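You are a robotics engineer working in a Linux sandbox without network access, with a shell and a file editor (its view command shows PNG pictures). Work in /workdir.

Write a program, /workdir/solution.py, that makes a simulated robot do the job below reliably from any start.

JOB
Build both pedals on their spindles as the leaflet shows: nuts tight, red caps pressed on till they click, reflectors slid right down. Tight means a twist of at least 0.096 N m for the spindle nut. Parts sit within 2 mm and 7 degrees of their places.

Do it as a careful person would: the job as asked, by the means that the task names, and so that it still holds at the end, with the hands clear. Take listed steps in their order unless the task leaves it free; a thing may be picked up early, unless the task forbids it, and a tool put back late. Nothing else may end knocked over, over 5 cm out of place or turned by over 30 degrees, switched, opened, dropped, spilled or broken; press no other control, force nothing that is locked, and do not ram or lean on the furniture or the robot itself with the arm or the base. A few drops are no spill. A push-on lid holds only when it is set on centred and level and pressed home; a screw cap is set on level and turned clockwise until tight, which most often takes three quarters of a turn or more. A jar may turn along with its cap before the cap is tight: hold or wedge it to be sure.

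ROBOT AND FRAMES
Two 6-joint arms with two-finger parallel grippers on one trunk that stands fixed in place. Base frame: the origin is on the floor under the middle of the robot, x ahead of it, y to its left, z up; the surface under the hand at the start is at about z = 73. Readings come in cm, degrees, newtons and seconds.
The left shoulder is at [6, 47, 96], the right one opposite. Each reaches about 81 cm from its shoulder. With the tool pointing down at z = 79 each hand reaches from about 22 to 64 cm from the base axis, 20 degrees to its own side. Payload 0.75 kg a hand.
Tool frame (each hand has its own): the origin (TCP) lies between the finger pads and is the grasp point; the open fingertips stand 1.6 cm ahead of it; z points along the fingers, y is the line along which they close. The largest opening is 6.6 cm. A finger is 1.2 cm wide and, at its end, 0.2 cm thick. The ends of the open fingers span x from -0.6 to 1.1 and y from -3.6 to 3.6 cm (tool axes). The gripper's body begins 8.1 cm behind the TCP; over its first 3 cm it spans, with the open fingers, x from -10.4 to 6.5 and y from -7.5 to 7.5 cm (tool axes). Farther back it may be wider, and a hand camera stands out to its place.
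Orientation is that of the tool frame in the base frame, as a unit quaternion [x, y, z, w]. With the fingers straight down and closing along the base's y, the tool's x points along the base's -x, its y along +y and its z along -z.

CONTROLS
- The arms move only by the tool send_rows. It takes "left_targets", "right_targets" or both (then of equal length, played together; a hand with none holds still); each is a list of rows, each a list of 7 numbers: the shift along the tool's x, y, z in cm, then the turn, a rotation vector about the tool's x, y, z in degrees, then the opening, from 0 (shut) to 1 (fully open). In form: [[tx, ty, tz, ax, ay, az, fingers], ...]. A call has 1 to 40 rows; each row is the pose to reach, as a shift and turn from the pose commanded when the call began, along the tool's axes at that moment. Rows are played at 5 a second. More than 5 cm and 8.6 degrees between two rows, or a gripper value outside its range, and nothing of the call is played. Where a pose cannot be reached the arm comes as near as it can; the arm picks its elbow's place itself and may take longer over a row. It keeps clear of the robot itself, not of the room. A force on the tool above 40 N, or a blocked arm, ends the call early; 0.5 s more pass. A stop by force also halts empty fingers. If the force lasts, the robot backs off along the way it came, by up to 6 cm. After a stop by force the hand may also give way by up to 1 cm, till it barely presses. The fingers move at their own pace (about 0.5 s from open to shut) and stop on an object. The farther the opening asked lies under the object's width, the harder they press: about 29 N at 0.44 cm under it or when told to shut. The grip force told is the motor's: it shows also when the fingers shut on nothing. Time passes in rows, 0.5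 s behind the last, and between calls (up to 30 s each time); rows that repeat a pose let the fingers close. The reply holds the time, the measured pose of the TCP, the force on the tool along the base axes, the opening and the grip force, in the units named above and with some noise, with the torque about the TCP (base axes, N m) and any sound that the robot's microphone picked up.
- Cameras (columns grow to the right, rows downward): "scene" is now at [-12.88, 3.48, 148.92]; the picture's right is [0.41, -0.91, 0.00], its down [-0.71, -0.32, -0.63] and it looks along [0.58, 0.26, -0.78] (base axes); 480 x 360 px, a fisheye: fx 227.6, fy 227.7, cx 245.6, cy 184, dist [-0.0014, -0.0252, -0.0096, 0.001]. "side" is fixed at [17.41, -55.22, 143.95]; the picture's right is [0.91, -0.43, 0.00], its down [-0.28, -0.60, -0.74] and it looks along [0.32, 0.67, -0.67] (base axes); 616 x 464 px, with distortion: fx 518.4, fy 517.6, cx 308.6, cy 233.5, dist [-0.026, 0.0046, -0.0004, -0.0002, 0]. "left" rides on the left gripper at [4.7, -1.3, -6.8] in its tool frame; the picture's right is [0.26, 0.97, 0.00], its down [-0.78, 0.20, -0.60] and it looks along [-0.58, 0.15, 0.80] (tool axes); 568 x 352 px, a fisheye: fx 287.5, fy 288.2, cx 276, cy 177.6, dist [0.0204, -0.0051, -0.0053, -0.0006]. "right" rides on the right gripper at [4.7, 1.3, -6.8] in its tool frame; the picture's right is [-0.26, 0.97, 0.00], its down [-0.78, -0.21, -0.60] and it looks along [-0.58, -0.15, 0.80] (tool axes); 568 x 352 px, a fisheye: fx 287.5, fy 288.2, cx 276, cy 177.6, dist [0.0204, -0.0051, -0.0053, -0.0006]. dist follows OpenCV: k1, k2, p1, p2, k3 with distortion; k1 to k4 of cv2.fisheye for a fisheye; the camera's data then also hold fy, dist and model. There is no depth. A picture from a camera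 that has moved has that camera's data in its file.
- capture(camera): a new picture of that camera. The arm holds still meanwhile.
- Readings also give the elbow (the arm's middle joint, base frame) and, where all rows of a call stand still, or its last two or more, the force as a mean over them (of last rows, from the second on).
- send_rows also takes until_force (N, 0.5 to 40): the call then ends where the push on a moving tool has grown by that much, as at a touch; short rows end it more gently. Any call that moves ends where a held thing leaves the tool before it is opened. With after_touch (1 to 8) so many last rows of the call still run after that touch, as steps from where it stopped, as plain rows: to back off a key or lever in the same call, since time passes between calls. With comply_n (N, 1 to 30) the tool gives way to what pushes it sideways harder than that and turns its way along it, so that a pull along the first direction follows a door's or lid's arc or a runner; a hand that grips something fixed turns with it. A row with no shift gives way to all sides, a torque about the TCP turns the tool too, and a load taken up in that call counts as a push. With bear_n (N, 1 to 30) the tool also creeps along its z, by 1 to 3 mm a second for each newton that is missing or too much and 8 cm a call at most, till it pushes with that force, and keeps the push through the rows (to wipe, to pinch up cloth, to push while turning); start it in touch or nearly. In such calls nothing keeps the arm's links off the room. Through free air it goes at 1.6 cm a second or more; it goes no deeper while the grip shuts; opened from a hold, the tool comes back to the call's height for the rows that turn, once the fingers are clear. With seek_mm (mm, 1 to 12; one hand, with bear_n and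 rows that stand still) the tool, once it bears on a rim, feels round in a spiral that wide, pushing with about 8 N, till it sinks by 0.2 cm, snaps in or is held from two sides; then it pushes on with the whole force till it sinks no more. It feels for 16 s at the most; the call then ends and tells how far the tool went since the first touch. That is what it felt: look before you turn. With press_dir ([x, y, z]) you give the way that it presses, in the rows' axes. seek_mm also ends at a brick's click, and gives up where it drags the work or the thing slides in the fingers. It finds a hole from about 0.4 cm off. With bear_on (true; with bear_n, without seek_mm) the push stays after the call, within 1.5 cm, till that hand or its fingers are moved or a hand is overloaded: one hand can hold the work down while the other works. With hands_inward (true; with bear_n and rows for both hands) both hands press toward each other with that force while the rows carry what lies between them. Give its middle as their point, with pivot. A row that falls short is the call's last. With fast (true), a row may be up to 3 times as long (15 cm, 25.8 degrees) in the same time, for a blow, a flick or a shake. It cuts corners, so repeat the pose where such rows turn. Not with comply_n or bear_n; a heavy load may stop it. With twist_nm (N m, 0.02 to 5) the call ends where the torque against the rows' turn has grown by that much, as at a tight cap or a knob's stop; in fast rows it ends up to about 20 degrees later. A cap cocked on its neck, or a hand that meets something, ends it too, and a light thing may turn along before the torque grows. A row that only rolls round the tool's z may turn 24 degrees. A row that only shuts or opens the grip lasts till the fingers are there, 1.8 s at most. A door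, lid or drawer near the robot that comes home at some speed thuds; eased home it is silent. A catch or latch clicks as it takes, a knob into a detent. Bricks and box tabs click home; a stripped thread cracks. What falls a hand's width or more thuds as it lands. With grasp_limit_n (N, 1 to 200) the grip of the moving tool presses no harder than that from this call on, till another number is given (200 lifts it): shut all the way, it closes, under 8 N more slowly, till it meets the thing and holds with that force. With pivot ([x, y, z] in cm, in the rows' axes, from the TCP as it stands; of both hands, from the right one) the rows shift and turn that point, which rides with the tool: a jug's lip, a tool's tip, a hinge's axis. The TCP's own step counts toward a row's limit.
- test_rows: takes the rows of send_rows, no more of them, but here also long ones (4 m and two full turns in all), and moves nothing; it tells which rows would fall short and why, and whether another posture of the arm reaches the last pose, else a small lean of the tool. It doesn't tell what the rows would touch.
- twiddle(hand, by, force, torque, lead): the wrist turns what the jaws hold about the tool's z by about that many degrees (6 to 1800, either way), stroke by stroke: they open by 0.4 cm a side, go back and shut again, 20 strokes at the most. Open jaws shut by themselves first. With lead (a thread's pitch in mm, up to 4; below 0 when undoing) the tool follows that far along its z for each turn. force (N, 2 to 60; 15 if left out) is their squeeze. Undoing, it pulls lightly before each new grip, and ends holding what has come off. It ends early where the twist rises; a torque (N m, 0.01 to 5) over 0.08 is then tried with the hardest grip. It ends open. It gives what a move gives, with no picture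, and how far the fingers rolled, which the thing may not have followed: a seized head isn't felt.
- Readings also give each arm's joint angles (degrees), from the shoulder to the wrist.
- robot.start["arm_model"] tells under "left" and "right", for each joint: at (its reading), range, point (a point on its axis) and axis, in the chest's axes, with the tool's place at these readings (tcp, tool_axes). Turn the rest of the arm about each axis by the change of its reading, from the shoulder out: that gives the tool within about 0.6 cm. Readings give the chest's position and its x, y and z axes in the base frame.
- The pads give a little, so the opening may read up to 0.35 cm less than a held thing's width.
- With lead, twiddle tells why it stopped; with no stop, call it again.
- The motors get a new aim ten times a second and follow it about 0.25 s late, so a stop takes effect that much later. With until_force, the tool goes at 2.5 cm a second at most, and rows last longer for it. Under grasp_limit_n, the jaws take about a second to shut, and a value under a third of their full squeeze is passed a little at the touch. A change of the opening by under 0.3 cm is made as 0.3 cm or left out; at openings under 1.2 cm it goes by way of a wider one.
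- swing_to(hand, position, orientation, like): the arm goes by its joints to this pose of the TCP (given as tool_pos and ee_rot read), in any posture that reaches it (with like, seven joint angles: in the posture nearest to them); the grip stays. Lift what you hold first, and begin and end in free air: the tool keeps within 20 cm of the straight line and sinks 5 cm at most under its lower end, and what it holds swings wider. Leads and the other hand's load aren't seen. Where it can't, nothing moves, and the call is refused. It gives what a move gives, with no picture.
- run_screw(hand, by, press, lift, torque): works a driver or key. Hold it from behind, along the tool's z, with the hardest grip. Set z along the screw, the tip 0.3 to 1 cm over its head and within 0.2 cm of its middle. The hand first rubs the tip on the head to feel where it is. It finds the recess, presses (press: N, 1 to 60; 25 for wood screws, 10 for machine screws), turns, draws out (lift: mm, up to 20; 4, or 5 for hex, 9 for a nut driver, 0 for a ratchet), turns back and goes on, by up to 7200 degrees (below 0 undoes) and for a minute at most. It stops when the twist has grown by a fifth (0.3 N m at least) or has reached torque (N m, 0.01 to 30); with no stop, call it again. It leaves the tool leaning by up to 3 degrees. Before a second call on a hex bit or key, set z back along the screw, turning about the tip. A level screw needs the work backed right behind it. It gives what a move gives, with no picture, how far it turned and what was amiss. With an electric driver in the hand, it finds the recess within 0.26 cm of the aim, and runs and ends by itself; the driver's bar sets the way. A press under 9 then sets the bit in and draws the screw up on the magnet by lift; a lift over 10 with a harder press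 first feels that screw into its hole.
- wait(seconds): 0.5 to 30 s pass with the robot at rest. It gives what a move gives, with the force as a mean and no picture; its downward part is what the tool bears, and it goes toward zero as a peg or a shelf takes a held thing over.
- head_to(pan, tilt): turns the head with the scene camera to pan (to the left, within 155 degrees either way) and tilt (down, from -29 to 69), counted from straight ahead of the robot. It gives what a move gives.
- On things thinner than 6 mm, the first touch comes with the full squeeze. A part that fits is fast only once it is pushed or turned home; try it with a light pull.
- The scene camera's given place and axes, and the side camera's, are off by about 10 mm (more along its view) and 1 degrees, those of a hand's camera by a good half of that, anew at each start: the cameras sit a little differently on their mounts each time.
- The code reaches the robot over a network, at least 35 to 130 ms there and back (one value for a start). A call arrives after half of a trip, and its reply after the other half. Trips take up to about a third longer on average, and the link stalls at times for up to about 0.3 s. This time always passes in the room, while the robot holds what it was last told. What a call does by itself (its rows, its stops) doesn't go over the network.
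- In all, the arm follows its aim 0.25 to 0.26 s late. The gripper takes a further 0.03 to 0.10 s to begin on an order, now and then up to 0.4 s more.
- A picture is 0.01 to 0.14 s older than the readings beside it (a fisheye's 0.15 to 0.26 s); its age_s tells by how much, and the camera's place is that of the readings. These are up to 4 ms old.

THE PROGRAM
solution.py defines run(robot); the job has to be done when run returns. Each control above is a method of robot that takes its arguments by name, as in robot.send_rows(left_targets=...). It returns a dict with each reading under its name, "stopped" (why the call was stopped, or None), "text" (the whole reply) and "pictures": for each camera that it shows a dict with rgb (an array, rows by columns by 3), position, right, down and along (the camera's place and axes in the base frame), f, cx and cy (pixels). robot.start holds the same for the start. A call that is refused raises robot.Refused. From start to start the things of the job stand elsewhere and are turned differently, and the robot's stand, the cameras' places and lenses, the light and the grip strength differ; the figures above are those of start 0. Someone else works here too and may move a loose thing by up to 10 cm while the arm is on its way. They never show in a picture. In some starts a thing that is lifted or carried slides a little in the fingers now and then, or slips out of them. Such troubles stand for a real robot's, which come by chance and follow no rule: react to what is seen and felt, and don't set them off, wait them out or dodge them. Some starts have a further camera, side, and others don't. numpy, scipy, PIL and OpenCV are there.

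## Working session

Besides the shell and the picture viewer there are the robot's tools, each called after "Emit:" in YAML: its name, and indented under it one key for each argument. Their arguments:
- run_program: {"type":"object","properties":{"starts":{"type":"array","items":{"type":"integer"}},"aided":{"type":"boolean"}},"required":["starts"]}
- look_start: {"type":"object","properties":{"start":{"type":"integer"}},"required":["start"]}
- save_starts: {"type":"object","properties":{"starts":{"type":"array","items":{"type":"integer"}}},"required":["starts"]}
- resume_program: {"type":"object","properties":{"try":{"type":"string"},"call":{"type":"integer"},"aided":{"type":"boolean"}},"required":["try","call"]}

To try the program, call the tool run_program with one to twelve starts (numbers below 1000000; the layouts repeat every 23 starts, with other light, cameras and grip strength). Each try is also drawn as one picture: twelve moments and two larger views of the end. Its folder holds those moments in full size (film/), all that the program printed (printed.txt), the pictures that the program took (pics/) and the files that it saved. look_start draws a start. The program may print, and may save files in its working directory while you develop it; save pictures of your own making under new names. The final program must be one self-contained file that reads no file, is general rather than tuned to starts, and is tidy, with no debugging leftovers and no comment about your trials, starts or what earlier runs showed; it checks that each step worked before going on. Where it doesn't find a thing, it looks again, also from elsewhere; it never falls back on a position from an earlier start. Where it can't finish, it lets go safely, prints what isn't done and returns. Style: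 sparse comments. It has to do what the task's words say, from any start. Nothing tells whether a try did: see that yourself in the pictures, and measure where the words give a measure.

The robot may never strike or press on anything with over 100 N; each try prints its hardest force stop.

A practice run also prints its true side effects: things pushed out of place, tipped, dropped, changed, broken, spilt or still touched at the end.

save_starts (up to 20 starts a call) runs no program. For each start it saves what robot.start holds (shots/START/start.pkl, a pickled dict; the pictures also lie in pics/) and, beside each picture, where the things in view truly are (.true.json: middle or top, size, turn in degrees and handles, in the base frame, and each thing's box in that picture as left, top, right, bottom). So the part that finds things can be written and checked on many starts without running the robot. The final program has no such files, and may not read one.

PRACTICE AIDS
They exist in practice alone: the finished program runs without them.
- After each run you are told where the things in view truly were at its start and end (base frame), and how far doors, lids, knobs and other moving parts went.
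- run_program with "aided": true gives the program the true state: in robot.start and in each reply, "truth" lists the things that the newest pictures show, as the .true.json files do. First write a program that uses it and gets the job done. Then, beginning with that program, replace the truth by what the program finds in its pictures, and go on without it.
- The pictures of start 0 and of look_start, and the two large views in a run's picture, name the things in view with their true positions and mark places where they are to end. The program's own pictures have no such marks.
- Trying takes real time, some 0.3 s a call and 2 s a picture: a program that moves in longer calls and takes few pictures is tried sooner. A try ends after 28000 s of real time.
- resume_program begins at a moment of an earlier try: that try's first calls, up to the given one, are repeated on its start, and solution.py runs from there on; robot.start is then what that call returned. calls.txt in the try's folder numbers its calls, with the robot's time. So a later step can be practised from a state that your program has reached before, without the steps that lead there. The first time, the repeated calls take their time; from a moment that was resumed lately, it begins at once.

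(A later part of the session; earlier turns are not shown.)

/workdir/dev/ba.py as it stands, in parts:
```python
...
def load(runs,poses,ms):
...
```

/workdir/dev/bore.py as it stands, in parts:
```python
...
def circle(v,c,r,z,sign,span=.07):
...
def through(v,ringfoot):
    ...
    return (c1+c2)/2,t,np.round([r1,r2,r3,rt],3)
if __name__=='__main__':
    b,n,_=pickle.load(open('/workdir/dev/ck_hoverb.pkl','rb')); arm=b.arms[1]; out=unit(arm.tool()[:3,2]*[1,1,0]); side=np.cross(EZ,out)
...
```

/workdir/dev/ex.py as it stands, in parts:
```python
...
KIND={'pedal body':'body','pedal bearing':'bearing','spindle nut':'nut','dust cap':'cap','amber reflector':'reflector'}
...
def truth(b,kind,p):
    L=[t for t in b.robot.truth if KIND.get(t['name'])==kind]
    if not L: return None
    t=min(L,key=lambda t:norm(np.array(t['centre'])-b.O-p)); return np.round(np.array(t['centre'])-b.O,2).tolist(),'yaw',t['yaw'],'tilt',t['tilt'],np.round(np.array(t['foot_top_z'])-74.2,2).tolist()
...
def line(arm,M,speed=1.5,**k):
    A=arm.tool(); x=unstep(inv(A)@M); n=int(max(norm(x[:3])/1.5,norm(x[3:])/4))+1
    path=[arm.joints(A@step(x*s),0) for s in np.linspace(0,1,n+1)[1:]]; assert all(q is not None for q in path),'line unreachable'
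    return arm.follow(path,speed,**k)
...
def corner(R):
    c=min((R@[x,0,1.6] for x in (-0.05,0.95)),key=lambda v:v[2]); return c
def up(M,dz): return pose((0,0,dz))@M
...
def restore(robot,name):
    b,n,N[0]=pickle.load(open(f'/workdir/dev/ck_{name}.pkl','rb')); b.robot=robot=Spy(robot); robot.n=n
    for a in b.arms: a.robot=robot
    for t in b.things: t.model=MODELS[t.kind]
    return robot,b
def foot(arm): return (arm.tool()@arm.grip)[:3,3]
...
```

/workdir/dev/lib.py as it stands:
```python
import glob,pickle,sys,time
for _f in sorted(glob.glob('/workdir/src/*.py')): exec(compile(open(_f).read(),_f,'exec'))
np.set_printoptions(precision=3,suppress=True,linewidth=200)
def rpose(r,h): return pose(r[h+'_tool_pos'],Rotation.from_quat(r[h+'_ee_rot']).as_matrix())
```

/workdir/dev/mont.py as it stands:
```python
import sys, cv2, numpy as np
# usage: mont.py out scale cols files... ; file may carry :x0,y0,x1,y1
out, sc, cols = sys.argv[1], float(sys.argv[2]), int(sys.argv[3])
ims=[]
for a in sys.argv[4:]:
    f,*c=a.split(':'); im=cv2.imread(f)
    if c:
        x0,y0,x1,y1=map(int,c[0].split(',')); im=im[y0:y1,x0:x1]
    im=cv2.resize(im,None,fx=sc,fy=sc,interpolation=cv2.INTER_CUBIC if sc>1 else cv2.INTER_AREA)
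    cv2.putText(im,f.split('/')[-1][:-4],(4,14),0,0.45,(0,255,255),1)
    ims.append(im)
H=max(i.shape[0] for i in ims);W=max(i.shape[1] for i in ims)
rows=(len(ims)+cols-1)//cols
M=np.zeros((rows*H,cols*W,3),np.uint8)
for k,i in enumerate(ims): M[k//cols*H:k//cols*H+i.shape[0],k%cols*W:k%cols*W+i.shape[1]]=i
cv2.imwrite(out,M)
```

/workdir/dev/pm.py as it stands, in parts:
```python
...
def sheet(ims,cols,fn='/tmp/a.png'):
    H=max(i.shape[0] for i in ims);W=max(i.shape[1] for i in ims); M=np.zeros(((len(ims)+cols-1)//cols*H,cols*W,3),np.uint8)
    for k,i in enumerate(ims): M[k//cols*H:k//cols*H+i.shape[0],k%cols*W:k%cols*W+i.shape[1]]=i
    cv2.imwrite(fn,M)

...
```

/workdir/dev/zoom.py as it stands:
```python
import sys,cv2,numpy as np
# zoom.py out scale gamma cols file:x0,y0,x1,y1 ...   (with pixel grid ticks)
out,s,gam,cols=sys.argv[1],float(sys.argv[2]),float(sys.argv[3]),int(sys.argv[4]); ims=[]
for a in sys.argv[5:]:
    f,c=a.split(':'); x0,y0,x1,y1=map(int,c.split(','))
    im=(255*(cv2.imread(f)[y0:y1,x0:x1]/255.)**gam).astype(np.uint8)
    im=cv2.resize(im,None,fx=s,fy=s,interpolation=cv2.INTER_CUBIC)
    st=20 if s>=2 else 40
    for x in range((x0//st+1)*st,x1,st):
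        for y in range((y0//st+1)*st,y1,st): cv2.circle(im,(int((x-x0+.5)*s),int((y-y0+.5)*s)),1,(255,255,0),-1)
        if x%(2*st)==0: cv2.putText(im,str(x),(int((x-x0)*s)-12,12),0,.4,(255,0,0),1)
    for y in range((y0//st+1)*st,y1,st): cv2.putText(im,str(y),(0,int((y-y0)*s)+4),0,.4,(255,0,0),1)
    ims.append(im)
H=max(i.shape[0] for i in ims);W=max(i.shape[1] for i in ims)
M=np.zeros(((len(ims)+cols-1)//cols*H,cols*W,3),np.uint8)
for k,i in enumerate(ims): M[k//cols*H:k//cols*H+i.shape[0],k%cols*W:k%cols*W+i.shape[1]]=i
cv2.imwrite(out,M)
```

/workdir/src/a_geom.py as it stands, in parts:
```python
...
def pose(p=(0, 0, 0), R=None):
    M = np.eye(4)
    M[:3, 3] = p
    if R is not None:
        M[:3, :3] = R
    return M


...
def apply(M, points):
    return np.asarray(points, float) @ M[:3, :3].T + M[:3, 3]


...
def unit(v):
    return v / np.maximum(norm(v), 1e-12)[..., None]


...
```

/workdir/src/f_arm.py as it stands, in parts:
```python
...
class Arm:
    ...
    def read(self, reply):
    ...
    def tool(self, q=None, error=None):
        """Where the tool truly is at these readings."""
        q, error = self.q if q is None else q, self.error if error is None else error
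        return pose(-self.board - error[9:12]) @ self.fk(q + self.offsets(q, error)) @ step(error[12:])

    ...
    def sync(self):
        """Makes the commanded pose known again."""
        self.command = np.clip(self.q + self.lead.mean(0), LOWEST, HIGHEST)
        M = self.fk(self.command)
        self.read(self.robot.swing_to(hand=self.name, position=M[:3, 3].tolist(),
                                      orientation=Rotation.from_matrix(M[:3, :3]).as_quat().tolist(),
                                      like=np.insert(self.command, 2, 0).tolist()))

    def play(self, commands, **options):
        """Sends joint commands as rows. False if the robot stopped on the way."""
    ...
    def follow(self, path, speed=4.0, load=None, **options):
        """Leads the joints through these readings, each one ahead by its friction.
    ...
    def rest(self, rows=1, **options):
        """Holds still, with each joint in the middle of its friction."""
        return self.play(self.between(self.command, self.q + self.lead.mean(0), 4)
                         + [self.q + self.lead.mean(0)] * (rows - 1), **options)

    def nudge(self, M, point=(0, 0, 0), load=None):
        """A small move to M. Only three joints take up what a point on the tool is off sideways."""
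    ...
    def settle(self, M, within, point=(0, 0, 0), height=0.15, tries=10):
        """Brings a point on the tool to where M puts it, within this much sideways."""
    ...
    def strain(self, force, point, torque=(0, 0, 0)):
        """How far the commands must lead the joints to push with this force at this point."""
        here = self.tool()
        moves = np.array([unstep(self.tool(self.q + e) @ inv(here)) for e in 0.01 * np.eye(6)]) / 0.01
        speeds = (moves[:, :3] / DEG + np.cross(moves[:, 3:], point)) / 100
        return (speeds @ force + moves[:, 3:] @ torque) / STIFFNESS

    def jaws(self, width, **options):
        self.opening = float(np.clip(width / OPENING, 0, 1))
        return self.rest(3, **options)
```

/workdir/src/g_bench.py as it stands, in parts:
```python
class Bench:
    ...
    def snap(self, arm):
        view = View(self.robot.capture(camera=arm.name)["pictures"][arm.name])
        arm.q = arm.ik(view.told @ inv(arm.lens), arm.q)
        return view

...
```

Emit:
resume_program:
  try: "017_start0"
  call: 115
  aided: true

```text
start 0: the program ran to its end; ended at 250 s after 120 calls; force stops 0; side effects: ped holder is still touched; ped bearing1 is still touched; picture: runs/020_start0/film.png
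truly, at the start (base frame, cm): pedal body middle [65.6, 16.8, 77.7], turned 28.0 degrees; pedal bearing middle [55.5, 16.0, 75.3], turned -90.0 degrees; amber reflector middle [54.5, 24.0, 77.0], turned -90.0 degrees; amber reflector middle [54.5, 29.5, 77.0], turned -90.0 degrees; pedal body middle [64.7, -15.7, 77.7], turned 19.0 degrees; pedal bearing middle [55.5, -17.0, 75.3], turned -90.0 degrees; amber reflector middle [54.5, -25.0, 77.0], turned -90.0 degrees; amber reflector middle [54.5, -30.5, 77.0], turned -90.0 degrees; spindle nut middle [42.9, 14.9, 74.6], turned 28.0 degrees; dust cap middle [36.8, 20.6, 74.1], turned -153.0 degrees; spindle nut middle [47.0, -17.0, 74.6], turned -90.0 degrees; dust cap middle [41.9, -23.9, 75.3], turned -177.0 degrees; blue nipple driver middle [36.2, 49.0, 79.6], turned -90.0 degrees; rim plug middle [25.3, 47.6, 75.2], turned -90.0 degrees; driver holder middle [36.0, 49.0, 75.3], turned -90.0 degrees; rim plug middle [21.7, 47.6, 75.2], turned -90.0 degrees
truly, at the end (base frame, cm): pedal body middle [65.6, 16.8, 77.7], turned 28.0 degrees; pedal bearing middle [55.5, 16.0, 75.3], turned -90.0 degrees; amber reflector middle [54.5, 24.0, 77.0], turned -90.0 degrees; amber reflector middle [54.5, 29.5, 77.0], turned -90.0 degrees; pedal body middle [58.5, -6.7, 80.3], turned 28.0 degrees; pedal bearing middle [58.8, -6.9, 84.9], turned 11.0 degrees; amber reflector middle [54.5, -25.0, 77.0], turned -90.0 degrees; amber reflector middle [54.5, -30.5, 77.0], turned -90.0 degrees; spindle nut middle [42.9, 14.9, 74.6], turned 28.0 degrees; dust cap middle [36.8, 20.6, 74.1], turned -153.0 degrees; spindle nut middle [47.0, -17.0, 74.6], turned -90.0 degrees; dust cap middle [41.9, -23.9, 75.3], turned -177.0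 degrees; pedal holder middle [58.5, -0.5, 79.6], turned -90.0 degrees; pedal parts board middle [56.5, -0.5, 74.7], turned -90.0 degrees; pedal leaflet middle [83.8, 1.3, 86.3], turned -91.0 degrees; blue nipple driver middle [36.2, 49.0, 79.6], turned -90.0 degrees
12.0, 1)
140 hover H 2.17 [ 0.033 -0.036] F [ 9.  -4.9 -3. ] ([0.1, -6.2, 11.6], -13.0, 1)
143 hover H 2.21 [ 0.037 -0.033] F [ 4.  -1.3 -1. ] ([0.1, -6.2, 11.6], -12.0, 1)
147 down H 1.97 [ 0.038 -0.046] F [-3.9  1.9  2.1] ([0.1, -6.2, 11.4], -12.0, 1)
150 down H 1.84 [ 0.067 -0.067] F [-2.3  0.8  2. ] ([0.1, -6.2, 11.3], -12.0, 1)
153 down H 1.67 [ 0.052 -0.07 ] F [-3.2  1.   2.2] ([0.1, -6.2, 11.1], -12.0, 1)
156 down H 1.56 [ 0.051 -0.063] F [-3.   1.1  5.5] ([0.1, -6.2, 11.0], -12.0, 1)
159 down H 1.55 [ 0.065 -0.045] F [-2.7  1.1  6.4] ([0.1, -6.2, 11.0], -12.0, 1)
162 rest H 1.58 [ 0.072 -0.05 ] F [-0.9  0.9 -1.3] ([0.1, -6.2, 11.0], -12.0, 1)
165 open H 1.58 [ 0.071 -0.057] F [ 5.7 -2.  -0.7] ([0.1, -6.2, 11.0], -12.0, 2)
168 shut H 1.66 [ 0.107 -0.073] F [ 4.7 -1.6  0.1] ([0.1, -6.1, 11.1], -12.0, 1)
172 hover H 2.07 [ 0.134 -0.122] F [ 7.  -3.2  0.1] ([0.2, -6.1, 11.5], -13.0, 1)
175 hover H 2.15 [0.025 0.001] F [ 8.7 -3.9 -3.3] ([0.0, -6.2, 11.6], -12.0, 2)
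178 down H 2.20 [ 0.06  -0.031] F [-1.6  1.   1.9] ([0.1, -6.2, 11.6], -12.0, 2)
181 down H 2.09 [ 0.047 -0.04 ] F [-2.8  1.2  2.3] ([0.1, -6.2, 11.5], -12.0, 2)
184 down H 2.02 [ 0.062 -0.064] F [-1.2  0.2  2.4] ([0.1, -6.2, 11.4], -12.0, 1)
187 down H 1.90 [ 0.05  -0.089] F [ 1.3 -0.6  2.5] ([0.1, -6.2, 11.3], -12.0, 1)
190 down H 1.78 [ 0.029 -0.066] F [ 2.4 -1.   2.5] ([0.1, -6.2, 11.2], -12.0, 1)
193 down H 1.62 [-0.003 -0.066] F [-1.8  1.4  2.5] ([0.1, -6.2, 11.0], -12.0, 1)
196 rest H 1.61 [ 0.026 -0.055] F [ 9.  -4.2 -0.3] ([0.1, -6.2, 11.0], -12.0, 1)
199 open H 1.66 [ 0.015 -0.073] F [ 8.1 -3.6 -0.4] ([0.1, -6.2, 11.0], -12.0, 1)
202 shut H 1.63 [ 0.016 -0.066] F [ 7.2 -3.6  0.5] ([0.1, -6.2, 11.0], -12.0, 1)
206 hover H 2.29 [ 0.025 -0.003] F [ 9.  -4.3 -2.5] ([0.1, -6.3, 11.6], -13.0, 2)
209 down H 2.18 [ 0.027 -0.057] F [ 1.1 -0.6  2.2] ([0.2, -6.3, 11.5], -13.0, 2)
212 down H 2.09 [ 0.008 -0.125] F [-0.6  0.7  2.7] ([0.2, -6.3, 11.4], -13.0, 2)
215 down H 2.05 [-0.012 -0.145] F [-0.8  0.4  2.4] ([0.2, -6.4, 11.4], -13.0, 2)
218 down H 2.00 [-0.019 -0.172] F [-0.4  0.2  2.4] ([0.2, -6.4, 11.3], -13.0, 2)
221 down H 1.83 [-0.108 -0.249] F [-0.2  0.4  2.1] ([0.2, -6.4, 11.1], -13.0, 2)
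224 down H 1.76 [-0.068 -0.278] F [ 3.2 -1.6  4.8] ([0.2, -6.4, 11.1], -13.0, 1)
227 rest H 1.78 [-0.05  -0.277] F [ 6.  -2.5 -0.7] ([0.2, -6.4, 11.1], -13.0, 1)
230 open H 1.79 None F [ 8.3 -3.4 -0.8] ([0.3, -6.5, 10.7], 6.0, 59)
233 shut H 1.90 None F [ 2.7 -0.7 -0.2] ([0.3, -6.4, 10.7], 10.0, 53)
```

```bash
cd /workdir; cat runs/020_start0/printed.txt | cut -c1-160 | head -40
```

```text
122 hover H 1.98 [-0.167 -0.047] F [-5.3  2.5 -1.3] ([0.0, -6.4, 11.4], -12.0, 1)
125 hover H 2.01 [ 0.017 -0.131] F [ 1.5 -1.3  2.4] ([0.1, -6.3, 11.4], -12.0, 0)
128 hover H 1.95 [-0.006  0.116] F [ 4.4 -1.8 -0.8] ([-0.1, -6.2, 11.4], -12.0, 0)
131 hover H 1.99 [-0.051 -0.052] F [ 0.1  0.3 -0.9] ([0.0, -6.3, 11.4], -13.0, 1)
134 hover H 2.07 [ 0.04  -0.078] F [ 4.4 -2.4 -0.2] ([0.1, -6.2, 11.5], -13.0, 1)
137 hover H 2.11 [0.06  0.011] F [ 6.2 -2.9 -0.5] ([0.0, -6.1, 11.5], -12.0, 1)
140 hover H 2.17 [ 0.033 -0.036] F [ 9.  -4.9 -3. ] ([0.1, -6.2, 11.6], -13.0, 1)
143 hover H 2.21 [ 0.037 -0.033] F [ 4.  -1.3 -1. ] ([0.1, -6.2, 11.6], -12.0, 1)
147 down H 1.97 [ 0.038 -0.046] F [-3.9  1.9  2.1] ([0.1, -6.2, 11.4], -12.0, 1)
150 down H 1.84 [ 0.067 -0.067] F [-2.3  0.8  2. ] ([0.1, -6.2, 11.3], -12.0, 1)
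153 down H 1.67 [ 0.052 -0.07 ] F [-3.2  1.   2.2] ([0.1, -6.2, 11.1], -12.0, 1)
156 down H 1.56 [ 0.051 -0.063] F [-3.   1.1  5.5] ([0.1, -6.2, 11.0], -12.0, 1)
159 down H 1.55 [ 0.065 -0.045] F [-2.7  1.1  6.4] ([0.1, -6.2, 11.0], -12.0, 1)
162 rest H 1.58 [ 0.072 -0.05 ] F [-0.9  0.9 -1.3] ([0.1, -6.2, 11.0], -12.0, 1)
165 open H 1.58 [ 0.071 -0.057] F [ 5.7 -2.  -0.7] ([0.1, -6.2, 11.0], -12.0, 2)
168 shut H 1.66 [ 0.107 -0.073] F [ 4.7 -1.6  0.1] ([0.1, -6.1, 11.1], -12.0, 1)
172 hover H 2.07 [ 0.134 -0.122] F [ 7.  -3.2  0.1] ([0.2, -6.1, 11.5], -13.0, 1)
175 hover H 2.15 [0.025 0.001] F [ 8.7 -3.9 -3.3] ([0.0, -6.2, 11.6], -12.0, 2)
178 down H 2.20 [ 0.06  -0.031] F [-1.6  1.   1.9] ([0.1, -6.2, 11.6], -12.0, 2)
181 down H 2.09 [ 0.047 -0.04 ] F [-2.8  1.2  2.3] ([0.1, -6.2, 11.5], -12.0, 2)
184 down H 2.02 [ 0.062 -0.064] F [-1.2  0.2  2.4] ([0.1, -6.2, 11.4], -12.0, 1)
187 down H 1.90 [ 0.05  -0.089] F [ 1.3 -0.6  2.5] ([0.1, -6.2, 11.3], -12.0, 1)
190 down H 1.78 [ 0.029 -0.066] F [ 2.4 -1.   2.5] ([0.1, -6.2, 11.2], -12.0, 1)
193 down H 1.62 [-0.003 -0.066] F [-1.8  1.4  2.5] ([0.1, -6.2, 11.0], -12.0, 1)
196 rest H 1.61 [ 0.026 -0.055] F [ 9.  -4.2 -0.3] ([0.1, -6.2, 11.0], -12.0, 1)
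199 open H 1.66 [ 0.015 -0.073] F [ 8.1 -3.6 -0.4] ([0.1, -6.2, 11.0], -12.0, 1)
202 shut H 1.63 [ 0.016 -0.066] F [ 7.2 -3.6  0.5] ([0.1, -6.2, 11.0], -12.0, 1)
206 hover H 2.29 [ 0.025 -0.003] F [ 9.  -4.3 -2.5] ([0.1, -6.3, 11.6], -13.0, 2)
209 down H 2.18 [ 0.027 -0.057] F [ 1.1 -0.6  2.2] ([0.2, -6.3, 11.5], -13.0, 2)
212 down H 2.09 [ 0.008 -0.125] F [-0.6  0.7  2.7] ([0.2, -6.3, 11.4], -13.0, 2)
215 down H 2.05 [-0.012 -0.145] F [-0.8  0.4  2.4] ([0.2, -6.4, 11.4], -13.0, 2)
218 down H 2.00 [-0.019 -0.172] F [-0.4  0.2  2.4] ([0.2, -6.4, 11.3], -13.0, 2)
221 down H 1.83 [-0.108 -0.249] F [-0.2  0.4  2.1] ([0.2, -6.4, 11.1], -13.0, 2)
224 down H 1.76 [-0.068 -0.278] F [ 3.2 -1.6  4.8] ([0.2, -6.4, 11.1], -13.0, 1)
227 rest H 1.78 [-0.05  -0.277] F [ 6.  -2.5 -0.7] ([0.2, -6.4, 11.1], -13.0, 1)
230 open H 1.79 None F [ 8.3 -3.4 -0.8] ([0.3, -6.5, 10.7], 6.0, 59)
233 shut H 1.90 None F [ 2.7 -0.7 -0.2] ([0.3, -6.4, 10.7], 10.0, 53)
```

```bash
cd /workdir; cat > solution.py <<'EOF'
import sys; sys.path.insert(0,'/workdir/dev')
from ex import *
def run(robot):
    robot,b=restore(robot,'hoverb'); arm=b.arms[1]; t=arm.held; goal=b.goal; robot.n=199
    arm.read(robot.start); arm.opening=2.6/OPENING; arm.sync(); c=foot(arm).copy(); arm.held=None; t.pose[:3,3]=c
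    print(truth(b,'bearing',t.at),c)
    line(arm,up(arm.tool(),1.6),.5); arm.jaws(1.0); R=arm.tool()[:3,:3]; P=R.T@corner(R)
    def at(z): return pose(np.r_[c[:2],z]-corner(R),R)
    print(arm.settle(at(c[2]+.6+.3),.06,P,.15,8))
    def see(tag):
        b.snap(arm); print(robot.n,tag,(apply(arm.tool(),P)-c).round(2),arm.width,np.round(arm.reply.get('right_mean force',arm.force),1),truth(b,'bearing',t.at))
    for i in range(3): arm.nudge(at(apply(arm.tool(),P)[2]-.25),P,np.zeros(6)); see('touch')
    for F in (4,8,12,16,20,25,30):
        arm.follow([arm.q+np.array([0,.1,0,0,0,0])],.3,load=arm.strain(np.array([0,0,-F]),apply(arm.tool(),P))); arm.play([arm.command]*3); see(f'push{F}')
        if apply(arm.tool(),P)[2]<c[2]: break
EOF
```

```text
(no output)
```

Emit:
resume_program:
  try: "020_start0"
  call: 199
  aided: true

```text
start 0: the program ran to its end; ended at 246 s after 28 calls; force stops 0; side effects: ped holder is still touched; ped bearing1 is still touched; picture: runs/021_start0/film.png
truly, at the start (base frame, cm): pedal body middle [65.6, 16.8, 77.7], turned 28.0 degrees; pedal bearing middle [55.5, 16.0, 75.3], turned -90.0 degrees; amber reflector middle [54.5, 24.0, 77.0], turned -90.0 degrees; amber reflector middle [54.5, 29.5, 77.0], turned -90.0 degrees; pedal body middle [64.7, -15.7, 77.7], turned 19.0 degrees; pedal bearing middle [55.5, -17.0, 75.3], turned -90.0 degrees; amber reflector middle [54.5, -25.0, 77.0], turned -90.0 degrees; amber reflector middle [54.5, -30.5, 77.0], turned -90.0 degrees; spindle nut middle [42.9, 14.9, 74.6], turned 28.0 degrees; dust cap middle [36.8, 20.6, 74.1], turned -153.0 degrees; spindle nut middle [47.0, -17.0, 74.6], turned -90.0 degrees; dust cap middle [41.9, -23.9,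 75.3], turned -177.0 degrees; blue nipple driver middle [36.2, 49.0, 79.6], turned -90.0 degrees; rim plug middle [25.3, 47.6, 75.2], turned -90.0 degrees; driver holder middle [36.0, 49.0, 75.3], turned -90.0 degrees; rim plug middle [21.7, 47.6, 75.2], turned -90.0 degrees
truly, at the end (base frame, cm): pedal body middle [65.6, 16.8, 77.7], turned 28.0 degrees; pedal bearing middle [55.5, 16.0, 75.3], turned -90.0 degrees; amber reflector middle [54.5, 24.0, 77.0], turned -90.0 degrees; amber reflector middle [54.5, 29.5, 77.0], turned -90.0 degrees; pedal body middle [58.5, -6.7, 80.3], turned 28.0 degrees; pedal bearing middle [58.5, -6.7, 84.8], turned -11.0 degrees; amber reflector middle [54.5, -25.0, 77.0], turned -90.0 degrees; amber reflector middle [54.5, -30.5, 77.0], turned -90.0 degrees; spindle nut middle [42.9, 14.9, 74.6], turned 28.0 degrees; dust cap middle [36.8, 20.6, 74.1], turned -153.0 degrees; spindle nut middle [47.0, -17.0, 74.6], turned -90.0 degrees; dust cap middle [41.9, -23.9, 75.3], turned -177.0 degrees; pedal holder middle [58.5, -0.5, 79.6], turned -90.0 degrees; pedal parts board middle [56.5, -0.5, 74.7], turned -90.0 degrees; pedal leaflet middle [83.8, 1.3, 86.3], turned -91.0 degrees; blue nipple driver middle [36.2, 49.0, 79.6], turned -90.0 degrees
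([0.1, -6.2, 11.0], 'yaw', -12.0, 'tilt', 1, [10.6, 11.3]) [ 0.129 -5.977 10.645]
True
205 touch [-0.   -0.03  0.76] 0.92 [-6.4 -3.3  2.2] ([0.1, -6.2, 11.0], 'yaw', -12.0, 'tilt', 1, [10.6, 11.3])
207 touch [0.05 0.   0.75] 0.94 [-5.2 -3.9  4.4] ([0.1, -6.2, 11.0], 'yaw', -12.0, 'tilt', 1, [10.6, 11.3])
209 touch [0.05 0.02 0.74] 0.92 [-4.4 -2.6  3.9] ([0.1, -6.2, 11.0], 'yaw', -12.0, 'tilt', 1, [10.6, 11.3])
212 push4 [0.1  0.   0.72] 0.92 [-0.8  0.6  7.6] ([0.0, -6.2, 10.9], 'yaw', -12.0, 'tilt', 3, [10.6, 11.3])
215 push8 [ 0.01 -0.01  0.55] 0.92 [-3.4 -1.  10.4] ([0.0, -6.2, 10.8], 'yaw', -12.0, 'tilt', 4, [10.5, 11.2])
218 push12 [-0.02 -0.08  0.5 ] 0.92 [ 7.8  6.6 16.1] ([0.0, -6.2, 10.8], 'yaw', -11.0, 'tilt', 3, [10.4, 11.1])
221 push16 [-0.16 -0.27  0.31] 0.92 [ 5.8  5.8 20.8] ([0.0, -6.2, 10.6], 'yaw', -11.0, 'tilt', 15, [10.0, 11.3])
224 push20 [-0.66 -0.42  0.04] 0.96 [ 2.2  4.6 25.5] ([0.0, -6.2, 10.6], 'yaw', -11.0, 'tilt', 15, [10.0, 11.2])
227 push25 [-0.87 -0.43 -0.03] 1.06 [16.5 14.9 30. ] ([0.0, -6.2, 10.6], 'yaw', -11.0, 'tilt', 15, [10.0, 11.2])
```

```bash
cd /workdir
cat > solution.py <<'EOF'
import sys; sys.path.insert(0,'/workdir/dev')
from ex import *
def run(robot):
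    robot,b=restore(robot,'hoverb'); arm=b.arms[1]; t=arm.held; goal=b.goal; robot.n=199
    arm.read(robot.start); c=foot(arm).copy(); arm.opening=2.6/OPENING; arm.sync(); arm.held=None; t.pose[:3,3]=c
    print(truth(b,'bearing',t.at),c); c=np.array([.02,-6.25,10.6])
    line(arm,up(arm.tool(),1.6),.5); arm.jaws(1.1); R=arm.tool()[:3,:3]; P=R.T@corner(R)
    def at(z): return pose(np.r_[c[:2],z]-corner(R),R)
    def Z(): return apply(arm.tool(),P)[2]
    def see(tag):
        b.snap(arm); T=truth(b,'bearing',t.at); print(robot.n,tag,(apply(arm.tool(),P)-c).round(2),arm.width,np.round(arm.reply.get('right_mean force',arm.force),1),T[0],T[4:]); return T[0][2]
    top=c[2]+.75
    for k,F in enumerate((4,6,8,8,10,10,12)):
        arm.settle(at(top+.3),.06,P,.15,8); see('hover')
        for i in range(2): arm.nudge(at(Z()-.25),P,np.zeros(6))
        arm.follow([arm.q+np.array([0,.1,0,0,0,0])],.3,load=arm.strain(np.array([0,0,-F]),apply(arm.tool(),P))); arm.play([arm.command]*3); z=see(f'push{F}'); top=Z()
        if z<10: break
    arm.settle(at(top+.5),.2,P,.15,3); see('end')
EOF
```

```text
(no output)
```

Emit:
resume_program:
  try: "020_start0"
  call: 199
  aided: true

```text
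start 0: the program ran to its end; ended at 337 s after 73 calls; force stops 0; side effects: none; picture: runs/022_start0/film.png
truly, at the start (base frame, cm): pedal body middle [65.6, 16.8, 77.7], turned 28.0 degrees; pedal bearing middle [55.5, 16.0, 75.3], turned -90.0 degrees; amber reflector middle [54.5, 24.0, 77.0], turned -90.0 degrees; amber reflector middle [54.5, 29.5, 77.0], turned -90.0 degrees; pedal body middle [64.7, -15.7, 77.7], turned 19.0 degrees; pedal bearing middle [55.5, -17.0, 75.3], turned -90.0 degrees; amber reflector middle [54.5, -25.0, 77.0], turned -90.0 degrees; amber reflector middle [54.5, -30.5, 77.0], turned -90.0 degrees; spindle nut middle [42.9, 14.9, 74.6], turned 28.0 degrees; dust cap middle [36.8, 20.6, 74.1], turned -153.0 degrees; spindle nut middle [47.0, -17.0, 74.6], turned -90.0 degrees; dust cap middle [41.9, -23.9, 75.3], turned -177.0 degrees; blue nipple driver middle [36.2, 49.0, 79.6], turned -90.0 degrees; rim plug middle [25.3, 47.6, 75.2], turned -90.0 degrees; driver holder middle [36.0, 49.0, 75.3], turned -90.0 degrees; rim plug middle [21.7, 47.6, 75.2], turned -90.0 degrees
truly, at the end (base frame, cm): pedal body middle [65.6, 16.8, 77.7], turned 28.0 degrees; pedal bearing middle [55.5, 16.0, 75.3], turned -90.0 degrees; amber reflector middle [54.5, 24.0, 77.0], turned -90.0 degrees; amber reflector middle [54.5, 29.5, 77.0], turned -90.0 degrees; pedal body middle [58.5, -6.7, 80.3], turned 28.0 degrees; pedal bearing middle [58.5, -6.8, 84.9], turned -12.0 degrees; amber reflector middle [54.5, -25.0, 77.0], turned -90.0 degrees; amber reflector middle [54.5, -30.5, 77.0], turned -90.0 degrees; spindle nut middle [42.9, 14.9, 74.6], turned 28.0 degrees; dust cap middle [36.8, 20.6,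 74.1], turned -153.0 degrees; spindle nut middle [47.0, -17.0, 74.6], turned -90.0 degrees; dust cap middle [41.9, -23.9, 75.3], turned -177.0 degrees; pedal holder middle [58.5, -0.5, 79.6], turned -90.0 degrees; pedal parts board middle [56.5, -0.5, 74.7], turned -90.0 degrees; pedal leaflet middle [83.8, 1.3, 86.3], turned -91.0 degrees; blue nipple driver middle [36.2, 49.0, 79.6], turned -90.0 degrees
([0.1, -6.2, 11.0], 'yaw', -12.0, 'tilt', 1, [10.6, 11.3]) [ 0.135 -5.944 10.634]
207 hover [ 0.08 -0.09  1.03] 1.06 [6.9 5.5 0. ] [0.1, -6.2, 11.0] (1, [10.6, 11.3])
212 push4 [ 0.08 -0.09  0.75] 1.06 [-4.1 -2.6  7.7] [0.0, -6.2, 11.0] (0, [10.6, 11.3])
216 hover [ 0.03 -0.08  1.12] 1.06 [ 3.6  2.4 -1. ] [0.0, -6.2, 11.0] (0, [10.6, 11.3])
221 push6 [ 0.03 -0.04  0.68] 1.06 [-4.  -2.3 10.1] [0.0, -6.2, 10.9] (7, [10.5, 11.3])
225 hover [-0.01 -0.18  0.9 ] 1.06 [-6.1 -4.8  0.4] [0.0, -6.3, 10.8] (19, [10.1, 11.5])
230 push8 [ 0.07 -0.12  0.52] 1.06 [-0.   0.5 13.1] [0.0, -6.3, 10.8] (20, [10.1, 11.5])
234 hover [ 0.   -0.05  0.79] 1.06 [ 2.   1.4 -1.9] [0.0, -6.3, 10.8] (21, [10.1, 11.5])
239 push8 [-0.02 -0.06  0.5 ] 1.06 [-2.1 -1.2 13. ] [0.0, -6.3, 10.8] (22, [10.0, 11.5])
244 hover [-0.03 -0.08  0.8 ] 1.06 [-5.2 -2.5 -0.6] [0.0, -6.3, 10.8] (22, [10.0, 11.5])
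249 push10 [ 0.08 -0.14  0.47] 1.06 [ 3.8  2.1 16.4] [0.0, -6.3, 10.7] (24, [10.0, 11.5])
257 hover [ 0.02 -0.11  0.8 ] 1.06 [-1.9 -1.8 -0.5] [0.0, -6.3, 10.7] (24, [10.0, 11.5])
262 push10 [-0.06 -0.19  0.44] 1.06 [ 4.   2.6 15.7] [0.0, -6.3, 10.7] (24, [9.9, 11.5])
265 hover [ 0.02 -0.08  0.72] 1.06 [ 2.   1.3 -0.4] [0.0, -6.3, 10.7] (24, [10.0, 11.5])
270 push12 [ 0.04 -0.25  0.42] 1.06 [ 2.9  2.  18.6] [0.0, -6.3, 10.7] (24, [9.9, 11.5])
272 end [-0.09 -0.11  0.8 ] 1.06 [ 2.4  2.8 -3.7] [0.0, -6.3, 10.7] (24, [10.0, 11.5])
```

```bash
cd /workdir; f=$(ls runs/014_start0/pics/*.png | tail -1); python3 dev/zoom.py /tmp/a.png 6 0.7 2 $f:205,5,305,105 $f:440,20,540,120; ls runs/007_start0/pics runs/007_start1/pics | head -60 | tr '\n' ' '
```

```text
runs/007_start0/pics: 000_left.json 000_left.png 000_right.json 000_right.png 000_scene.json 000_scene.png 000_side.json 000_side.png 005_right.json 005_right.png 007_right.json 007_right.png 012_right.json 012_right.png 017_right.json 017_right.png 036_right.json 036_right.png 050_right.json 050_right.png 068_right.json 068_right.png 074_right.json 074_right.png 079_right.json 079_right.png 092_right.json 092_right.png 096_right.json 096_right.png  runs/007_start1/pics: 000_left.json 000_left.png 000_right.json 000_right.png 000_scene.json 000_scene.png 000_side.json 000_side.png 005_right.json 005_right.png 007_right.json 007_right.png 012_right.json 012_right.png 017_right.json 017_right.png 039_right.json 039_right.png 057_right.json 057_right.png 069_right.json 069_right.png 074_right.json 074_right.png 079_right.json 079_right.png 089_right.json 
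```

View /tmp/a.png

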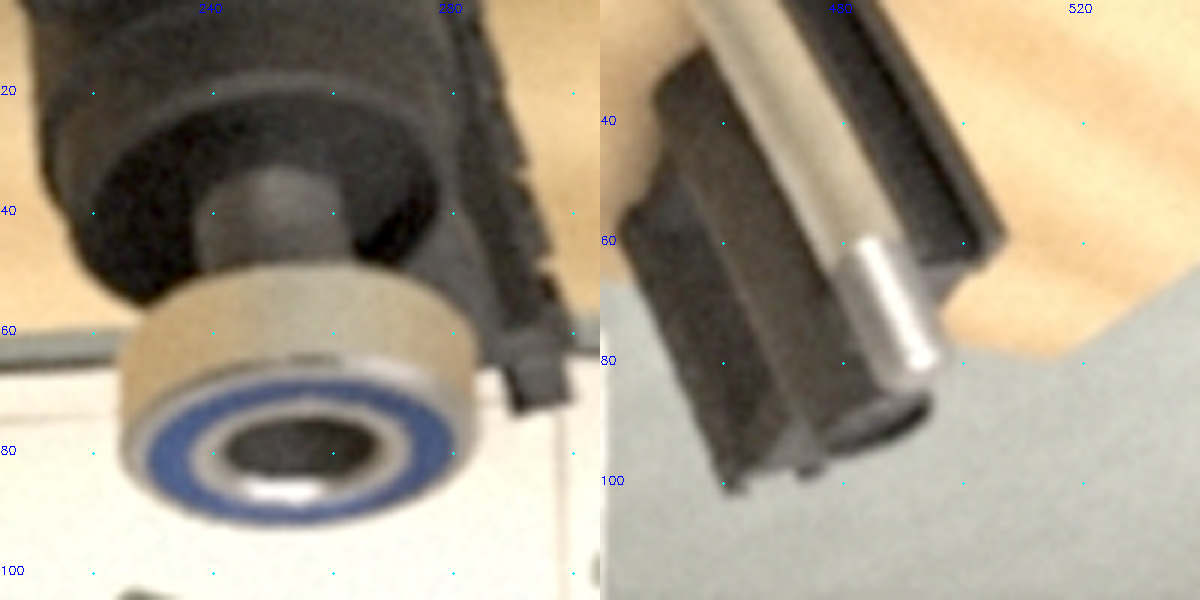

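```bash
cd /workdir; grep -n capture runs/019_start0/calls.txt | tail -9; cat > solution.py <<'EOF'
import sys; sys.path.insert(0,'/workdir/dev')
from ex import *
from bore import through
def run(robot):
    robot,b=restore(robot,'hoverb'); arm=b.arms[1]; t=arm.held; goal=b.goal
    out=unit(arm.tool()[:3,2]*[1,1,0]); side=np.cross(EZ,out); P=arm.grip[:3,3]
    arm.read(robot.wait(seconds=.5)); arm.sync()
    def see(tag):
        arm.play([arm.command]*2); v=b.snap(arm); v.pose=arm.tool()@arm.mount; r=through(v,foot(arm)+[0,0,.1]); o=np.r_[r[0]-r[1],0] if r else None
        print(robot.n,tag,foot(arm).round(2),None if o is None else np.round([o@out,o@side],3),'F',np.round(np.array([out,side,EZ])@arm.reply['right_mean force'],1),truth(b,'bearing',t.at)[::4]); return o
    see('start')
    for F in (2,4,6,8,10,12,14,16):
        arm.follow([arm.q+np.array([0,.1,0,0,0,0])],.3,load=arm.strain(np.array([0,0,-F]),foot(arm))); see(f'push{F}')
        if foot(arm)[2]<10.05: break
    arm.rest(); arm.jaws(2.6); see('open')
EOF
```

```text
112:112 135.8 s capture
127:127 158.2 s capture
146:146 184.9 s capture
167:167 218.0 s capture
185:185 247.7 s capture
203:203 274.3 s capture
216:216 294.2 s capture
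234:234 324.8 s capture
249:249 345.3 s capture
```

Emit:
resume_program:
  try: "019_start0"
  call: 146
  aided: true

```text
start 0: the program ran to its end; ended at 209 s after 29 calls; force stops 0; side effects: none; picture: runs/023_start0/film.png
truly, at the start (base frame, cm): pedal body middle [65.6, 16.8, 77.7], turned 28.0 degrees; pedal bearing middle [55.5, 16.0, 75.3], turned -90.0 degrees; amber reflector middle [54.5, 24.0, 77.0], turned -90.0 degrees; amber reflector middle [54.5, 29.5, 77.0], turned -90.0 degrees; pedal body middle [64.7, -15.7, 77.7], turned 19.0 degrees; pedal bearing middle [55.5, -17.0, 75.3], turned -90.0 degrees; amber reflector middle [54.5, -25.0, 77.0], turned -90.0 degrees; amber reflector middle [54.5, -30.5, 77.0], turned -90.0 degrees; spindle nut middle [42.9, 14.9, 74.6], turned 28.0 degrees; dust cap middle [36.8, 20.6, 74.1], turned -153.0 degrees; spindle nut middle [47.0, -17.0, 74.6], turned -90.0 degrees; dust cap middle [41.9, -23.9, 75.3], turned -177.0 degrees; blue nipple driver middle [36.2, 49.0, 79.6], turned -90.0 degrees; rim plug middle [25.3, 47.6, 75.2], turned -90.0 degrees; driver holder middle [36.0, 49.0, 75.3], turned -90.0 degrees; rim plug middle [21.7, 47.6, 75.2], turned -90.0 degrees
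truly, at the end (base frame, cm): pedal body middle [65.6, 16.8, 77.7], turned 28.0 degrees; pedal bearing middle [55.5, 16.0, 75.3], turned -90.0 degrees; amber reflector middle [54.5, 24.0, 77.0], turned -90.0 degrees; amber reflector middle [54.5, 29.5, 77.0], turned -90.0 degrees; pedal body middle [58.4, -6.9, 80.3], turned 28.0 degrees; pedal bearing middle [58.4, -6.9, 84.9], turned -12.0 degrees; amber reflector middle [54.5, -25.0, 77.0], turned -90.0 degrees; amber reflector middle [54.5, -30.5, 77.0], turned -90.0 degrees; spindle nut middle [42.9, 14.9, 74.6], turned 28.0 degrees; dust cap middle [36.8, 20.6, 74.1], turned -153.0 degrees; spindle nut middle [47.0, -17.0, 74.6], turned -90.0 degrees; dust cap middle [41.9, -23.9, 75.3], turned -177.0 degrees; pedal holder middle [58.4, -0.6, 79.6], turned -90.0 degrees; pedal parts board middle [56.5, -0.5, 74.7], turned -90.0 degrees; pedal leaflet middle [83.8, 1.3, 86.3], turned -91.0 degrees; blue nipple driver middle [36.2, 49.0, 79.6], turned -90.0 degrees
119 start [-0.07 -6.3  10.48] [ 0.015 -0.026] F [-2.6  1.4 -1.6] ([-0.1, -6.3, 10.9], 3)
122 push2 [-0.04 -6.31 10.4 ] [ 0.036 -0.021] F [-5.1  3.1  4.6] ([-0.1, -6.3, 10.8], 3)
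125 push4 [-0.06 -6.32 10.36] [ 0.034 -0.019] F [-5.1  3.4  5.2] ([-0.1, -6.3, 10.8], 3)
128 push6 [-0.03 -6.33 10.37] [ 0.033 -0.019] F [-3.2  2.4  9.6] ([-0.1, -6.3, 10.8], 3)
131 push8 [-0.03 -6.33 10.34] [ 0.032 -0.013] F [ 4.9 -0.5 12.6] ([-0.1, -6.3, 10.8], 3)
134 push10 [-0.03 -6.34 10.32] [ 0.026 -0.008] F [ 8.7 -2.5 15.1] ([-0.1, -6.3, 10.8], 4)
137 push12 [-0.1  -6.43 10.16] [-0.03   0.026] F [ 1.8  1.2 12. ] ([-0.1, -6.4, 10.8], 3)
140 push14 [-0.15 -6.53 10.01] [-0.062  0.044] F [ 4.9  0.3 14.4] ([-0.1, -6.4, 10.7], 3)
144 open [-0.18 -6.52 10.04] [-0.057  0.045] F [ 9.3 -4.3 -0.3] ([-0.1, -6.4, 10.7], 3)
```

```bash
cd /workdir; tail -2 runs/023_start0/calls.txt; cat > solution.py <<'EOF'
import sys; sys.path.insert(0,'/workdir/dev')
from ex import *
from bore import through
def run(robot):
    robot,b=restore(robot,'hoverb'); arm=b.arms[1]; t=arm.held; goal=b.goal
    out=unit(arm.tool()[:3,2]*[1,1,0]); side=np.cross(EZ,out)
    arm.read(robot.wait(seconds=.5)); arm.opening=2.6/OPENING; arm.sync(); arm.held=None; t.pose[:3,3]=[-.1,-6.4,10.3]
    line(arm,up(arm.tool(),1.8),.5); arm.rest(2); v=b.snap(arm); v.pose=arm.tool()@arm.mount; r=through(v,t.at); print(r); c=np.r_[r[0],10.3]
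    arm.jaws(1.15); R=arm.tool()[:3,:3]; P=R.T@corner(R)
    def at(z): return pose(np.r_[c[:2],z]-corner(R),R)
    def Z(): return apply(arm.tool(),P)[2]
    def see(tag):
        b.snap(arm); T=truth(b,'bearing',t.at); d=apply(arm.tool(),P)-c; B=np.array([out,side,EZ]); print(robot.n,tag,(B@d).round(2),arm.width,np.round(B@arm.reply.get('right_mean force',arm.force),1),T[0],T[4:]); return T[0][2]
    arm.settle(at(11.3),.05,P,.15,10); see('hover')
    for i in range(2): arm.nudge(at(Z()-.25),P,np.zeros(6))
    for F in (4,8,12,16,20,24,28,32):
        arm.follow([arm.q+np.array([0,.1,0,0,0,0])],.3,load=arm.strain(np.array([0,0,-F])+out*F*.1,apply(arm.tool(),P))); arm.play([arm.command]*3); z=see(f'push{F}')
        if z<10: break
    arm.settle(at(Z()+.5),.2,P,.15,3); see('end')
EOF
```

```text
174 209.1 s send_rows
175 209.2 s capture
```

Emit:
resume_program:
  try: "023_start0"
  call: 175
  aided: true

```text
start 0: the program ran to its end; ended at 265 s after 43 calls; force stops 2, the hardest at 40 N; side effects: none; picture: runs/024_start0/film.png
truly, at the start (base frame, cm): pedal body middle [65.6, 16.8, 77.7], turned 28.0 degrees; pedal bearing middle [55.5, 16.0, 75.3], turned -90.0 degrees; amber reflector middle [54.5, 24.0, 77.0], turned -90.0 degrees; amber reflector middle [54.5, 29.5, 77.0], turned -90.0 degrees; pedal body middle [64.7, -15.7, 77.7], turned 19.0 degrees; pedal bearing middle [55.5, -17.0, 75.3], turned -90.0 degrees; amber reflector middle [54.5, -25.0, 77.0], turned -90.0 degrees; amber reflector middle [54.5, -30.5, 77.0], turned -90.0 degrees; spindle nut middle [42.9, 14.9, 74.6], turned 28.0 degrees; dust cap middle [36.8, 20.6, 74.1], turned -153.0 degrees; spindle nut middle [47.0, -17.0, 74.6], turned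 -90.0 degrees; dust cap middle [41.9, -23.9, 75.3], turned -177.0 degrees; blue nipple driver middle [36.2, 49.0, 79.6], turned -90.0 degrees; rim plug middle [25.3, 47.6, 75.2], turned -90.0 degrees; driver holder middle [36.0, 49.0, 75.3], turned -90.0 degrees; rim plug middle [21.7, 47.6, 75.2], turned -90.0 degrees
truly, at the end (base frame, cm): pedal body middle [65.6, 16.8, 77.7], turned 28.0 degrees; pedal bearing middle [55.5, 16.0, 75.3], turned -90.0 degrees; amber reflector middle [54.5, 24.0, 77.0], turned -90.0 degrees; amber reflector middle [54.5, 29.5, 77.0], turned -90.0 degrees; pedal body middle [58.4, -6.9, 80.3], turned 28.0 degrees; pedal bearing middle [58.4, -6.9, 84.8], turned -15.0 degrees; amber reflector middle [54.5, -25.0, 77.0], turned -90.0 degrees; amber reflector middle [54.5, -30.5, 77.0], turned -90.0 degrees; spindle nut middle [42.9, 14.9, 74.6], turned 28.0 degrees; dust cap middle [36.8, 20.6, 74.1], turned -153.0 degrees; spindle nut middle [47.0, -17.0, 74.6], turned -90.0 degrees; dust cap middle [41.9, -23.9, 75.3], turned -177.0 degrees; pedal holder middle [58.4, -0.7, 79.6], turned -90.0 degrees; pedal parts board middle [56.5, -0.5, 74.7], turned -90.0 degrees; pedal leaflet middle [83.8, 1.3, 86.3], turned -91.0 degrees; blue nipple driver middle [36.2, 49.0, 79.6], turned -90.0 degrees
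(array([-0.184, -6.374]), array([-0.138, -6.342]), array([0.817, 0.588, 0.459, 0.298]))
127 hover [-0.07 -0.14  1.  ] 1.16 [ 3.8 -0.7 -1.1] [-0.1, -6.4, 10.7] (3, [10.4, 11.1])
132 push4 [ 0.01 -0.11  0.79] 1.16 [-0.9 -0.2  9.6] [-0.1, -6.4, 10.7] (3, [10.4, 11.1])
135 push8 [-0.04 -0.11  0.7 ] 1.16 [ 2.3 -1.3 12.7] [-0.1, -6.4, 10.7] (11, [10.1, 11.2])
138 push12 [-0.07 -0.11  0.65] 1.16 [ 8.5 -3.9 17.1] [-0.1, -6.4, 10.6] (15, [10.0, 11.3])
141 push16 [-0.16  0.    0.59] 1.2 [ 9.9 -4.2 22.7] [-0.1, -6.4, 10.6] (15, [10.0, 11.3])
144 push20 [-0.35  0.16  0.47] 1.26 [ 7.2 -2.7 22.7] [-0.1, -6.4, 10.6] (15, [10.0, 11.2])
147 push24 [-0.42  0.16  0.39] 1.28 [13.7 -5.7 26.2] [-0.1, -6.4, 10.6] (14, [10.1, 11.1])
   # 148 send_rows ['stops so far: 1, the hardest at 40 N', 'stopped in row 5 (right hand): the force on the tool passed its limit at 40 N (the readings are from after the stop); the commanded pose is now the measured one']
right arm stopped: stopped in row 5 (right hand): the force on the tool passed its limit at 40 N (the readings are from after the stop); the commanded pose is now the measured one
   # 149 swing_to ['stops so far: 1, the hardest at 40 N']
   # 150 send_rows ['stops so far: 1, the hardest at 40 N']
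151 push28 [-0.45  0.22  0.52] 1.18 [-4.6  2.2 -1.2] [-0.1, -6.4, 10.6] (13, [10.1, 11.1])
   # 152 send_rows ['stops so far: 2, the hardest at 40 N', 'stopped in row 32 (right hand): the force on the tool passed its limit at 40 N (the readings are from after the stop); the commanded pose is now the measured one']
right arm stopped: stopped in row 32 (right hand): the force on the tool passed its limit at 40 N (the readings are from after the stop); the commanded pose is now the measured one
   # 153 swing_to ['stops so far: 2, the hardest at 40 N']
   # 154 send_rows ['stops so far: 2, the hardest at 40 N']
155 push32 [-0.66  0.24  0.46] 1.16 [-3.7  1.7 -1.6] [-0.1, -6.4, 10.6] (13, [10.1, 11.1])
   # 156 send_rows ['stops so far: 2, the hardest at 40 N']
   # 157 send_rows ['stops so far: 2, the hardest at 40 N']
158 end [-0.06  0.04  0.9 ] 1.16 [ 2.  -1.1 -3.2] [-0.1, -6.4, 10.6] (13, [10.1, 11.1])
```

```bash
cd /workdir
cat runs/011_start0/solution.py; python3 dev/mont.py /tmp/a.png 1.1 2 runs/007_start0/pics/068_right.png runs/007_start0/pics/074_right.png runs/007_start0/pics/079_right.png runs/007_start0/pics/092_right.png
```

```text
import sys; sys.path.insert(0,'/workdir/dev')
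from ex import *
def run(robot):
    robot,b=setup(robot); arm=b.arms[1]; arm.sync()
    def P(p,daz,tilt,flip): return pose(p,aim(radial(arm,p)+daz,tilt,flip))
    go(arm,P((-14,-18,22),-25,25,True)); print('cal',b.calibrate(arm))
    body=near(b,'body',(8,-20,0)); S=np.array([0,-SPINDLE_Y,0])
    arm.opening=1
    for p,daz,tilt in (((-6,-15,19),20,35),((-2,-12,19),-20,40)):
        go(arm,P(p,daz,tilt,True)); look(b,arm,'survey',[body])
    tilt=max(38,reachable(arm,S+[0,0,20],-15),reachable(arm,body.at+[0,0,14],-15)); print('tilt',tilt)
    pick(b,arm,body,-15,tilt,6.2,4.5)
    line(arm,up(arm.tool(),3),1.5); look(b,arm,'lifted',[body],(.1,.1,.1,1,1,2)); print(truth(b,'body',body.at))
    goal=over(b,arm,S+[0,0,SEAT],-15)
    transit(b,arm,up(goal,9)@inv(arm.grip),20); align(b,arm,goal,8.7,(.05,.05,.05,.5,.5,2)); print(truth(b,'body',body.at))
    print(peck(b,arm,goal,7.2)); line(arm,up(goal,3.3)@inv(arm.grip),1); align(b,arm,goal,3.1,(.05,.05,.05,.5,.5,2),1); print(truth(b,'body',body.at))
    print(peck(b,arm,goal,1.5)); sink(b,arm,goal,-1)
    look(b,arm,'down',[body],(.1,.1,.1,2,2,2)); print(truth(b,'body',body.at))
    release(b,arm,4.5); look(b,arm,'released',[body],(.2,.2,.5,2,2,5)); print(truth(b,'body',body.at))
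    checkpoint(b,'body%d'%round(b.O[1]))
```

```bash
cd /workdir; cat > dev/layouts.py <<'EOF'
from lib import *
import json
from ex import KIND
def things(s):
    seen={}
    for f in glob.glob(f'/workdir/shots/{s}/**/*.true.json',recursive=True):
        d=json.load(open(f)); L=d if isinstance(d,list) else d.get('things',d)
        for t in L: seen[(t['name'],tuple(t['centre']))]=t
    return list(seen.values())
if __name__=='__main__':
    ims=[]
    for s in range(23):
        T=things(s); y0=np.mean([t['centre'][1] for t in T if t['name']=='pedal bearing']); im=np.full((200,320,3),200,np.uint8); k=3.6
        P=lambda x,y:(int(160-k*y),int(70-k*x))
        cv2.rectangle(im,P(13.5,40),P(-17.5,-40),(110,175,220),-1); cv2.rectangle(im,P(4.5,10.5),P(-4.5,-10.5),(100,120,80),-1); cv2.rectangle(im,P(-8.5,10.5),P(-17.5,-10.5),(100,120,80),1)
        for t in T:
            if t['name'] not in KIND: continue
            x,y=t['centre'][0]-58.5,t['centre'][1]-y0; kd=KIND[t['name']]
            if kd=='body': d=rz(t['yaw'])[:2,0]*4.3; cv2.line(im,P(x-d[0],y-d[1]),P(x+d[0],y+d[1]),(0,0,0),7)
            else: cv2.circle(im,P(x,y),{'cap':5}.get(kd,3),{'cap':(0,0,200),'nut':(0,100,120),'bearing':(200,0,0),'reflector':(0,120,255)}[kd],-1)
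            if kd in('cap','nut') and t['tilt']>3: cv2.putText(im,str(t['tilt']),P(x,y-2),0,.35,(0,0,0))
        cv2.putText(im,f'{s} y0={y0:.1f}',(3,14),0,.5,(0,0,0)); ims.append(im)
    from pm import sheet
    sheet(ims,4)
EOF
cd dev; python3 layouts.py
```

```text
(no output)
```

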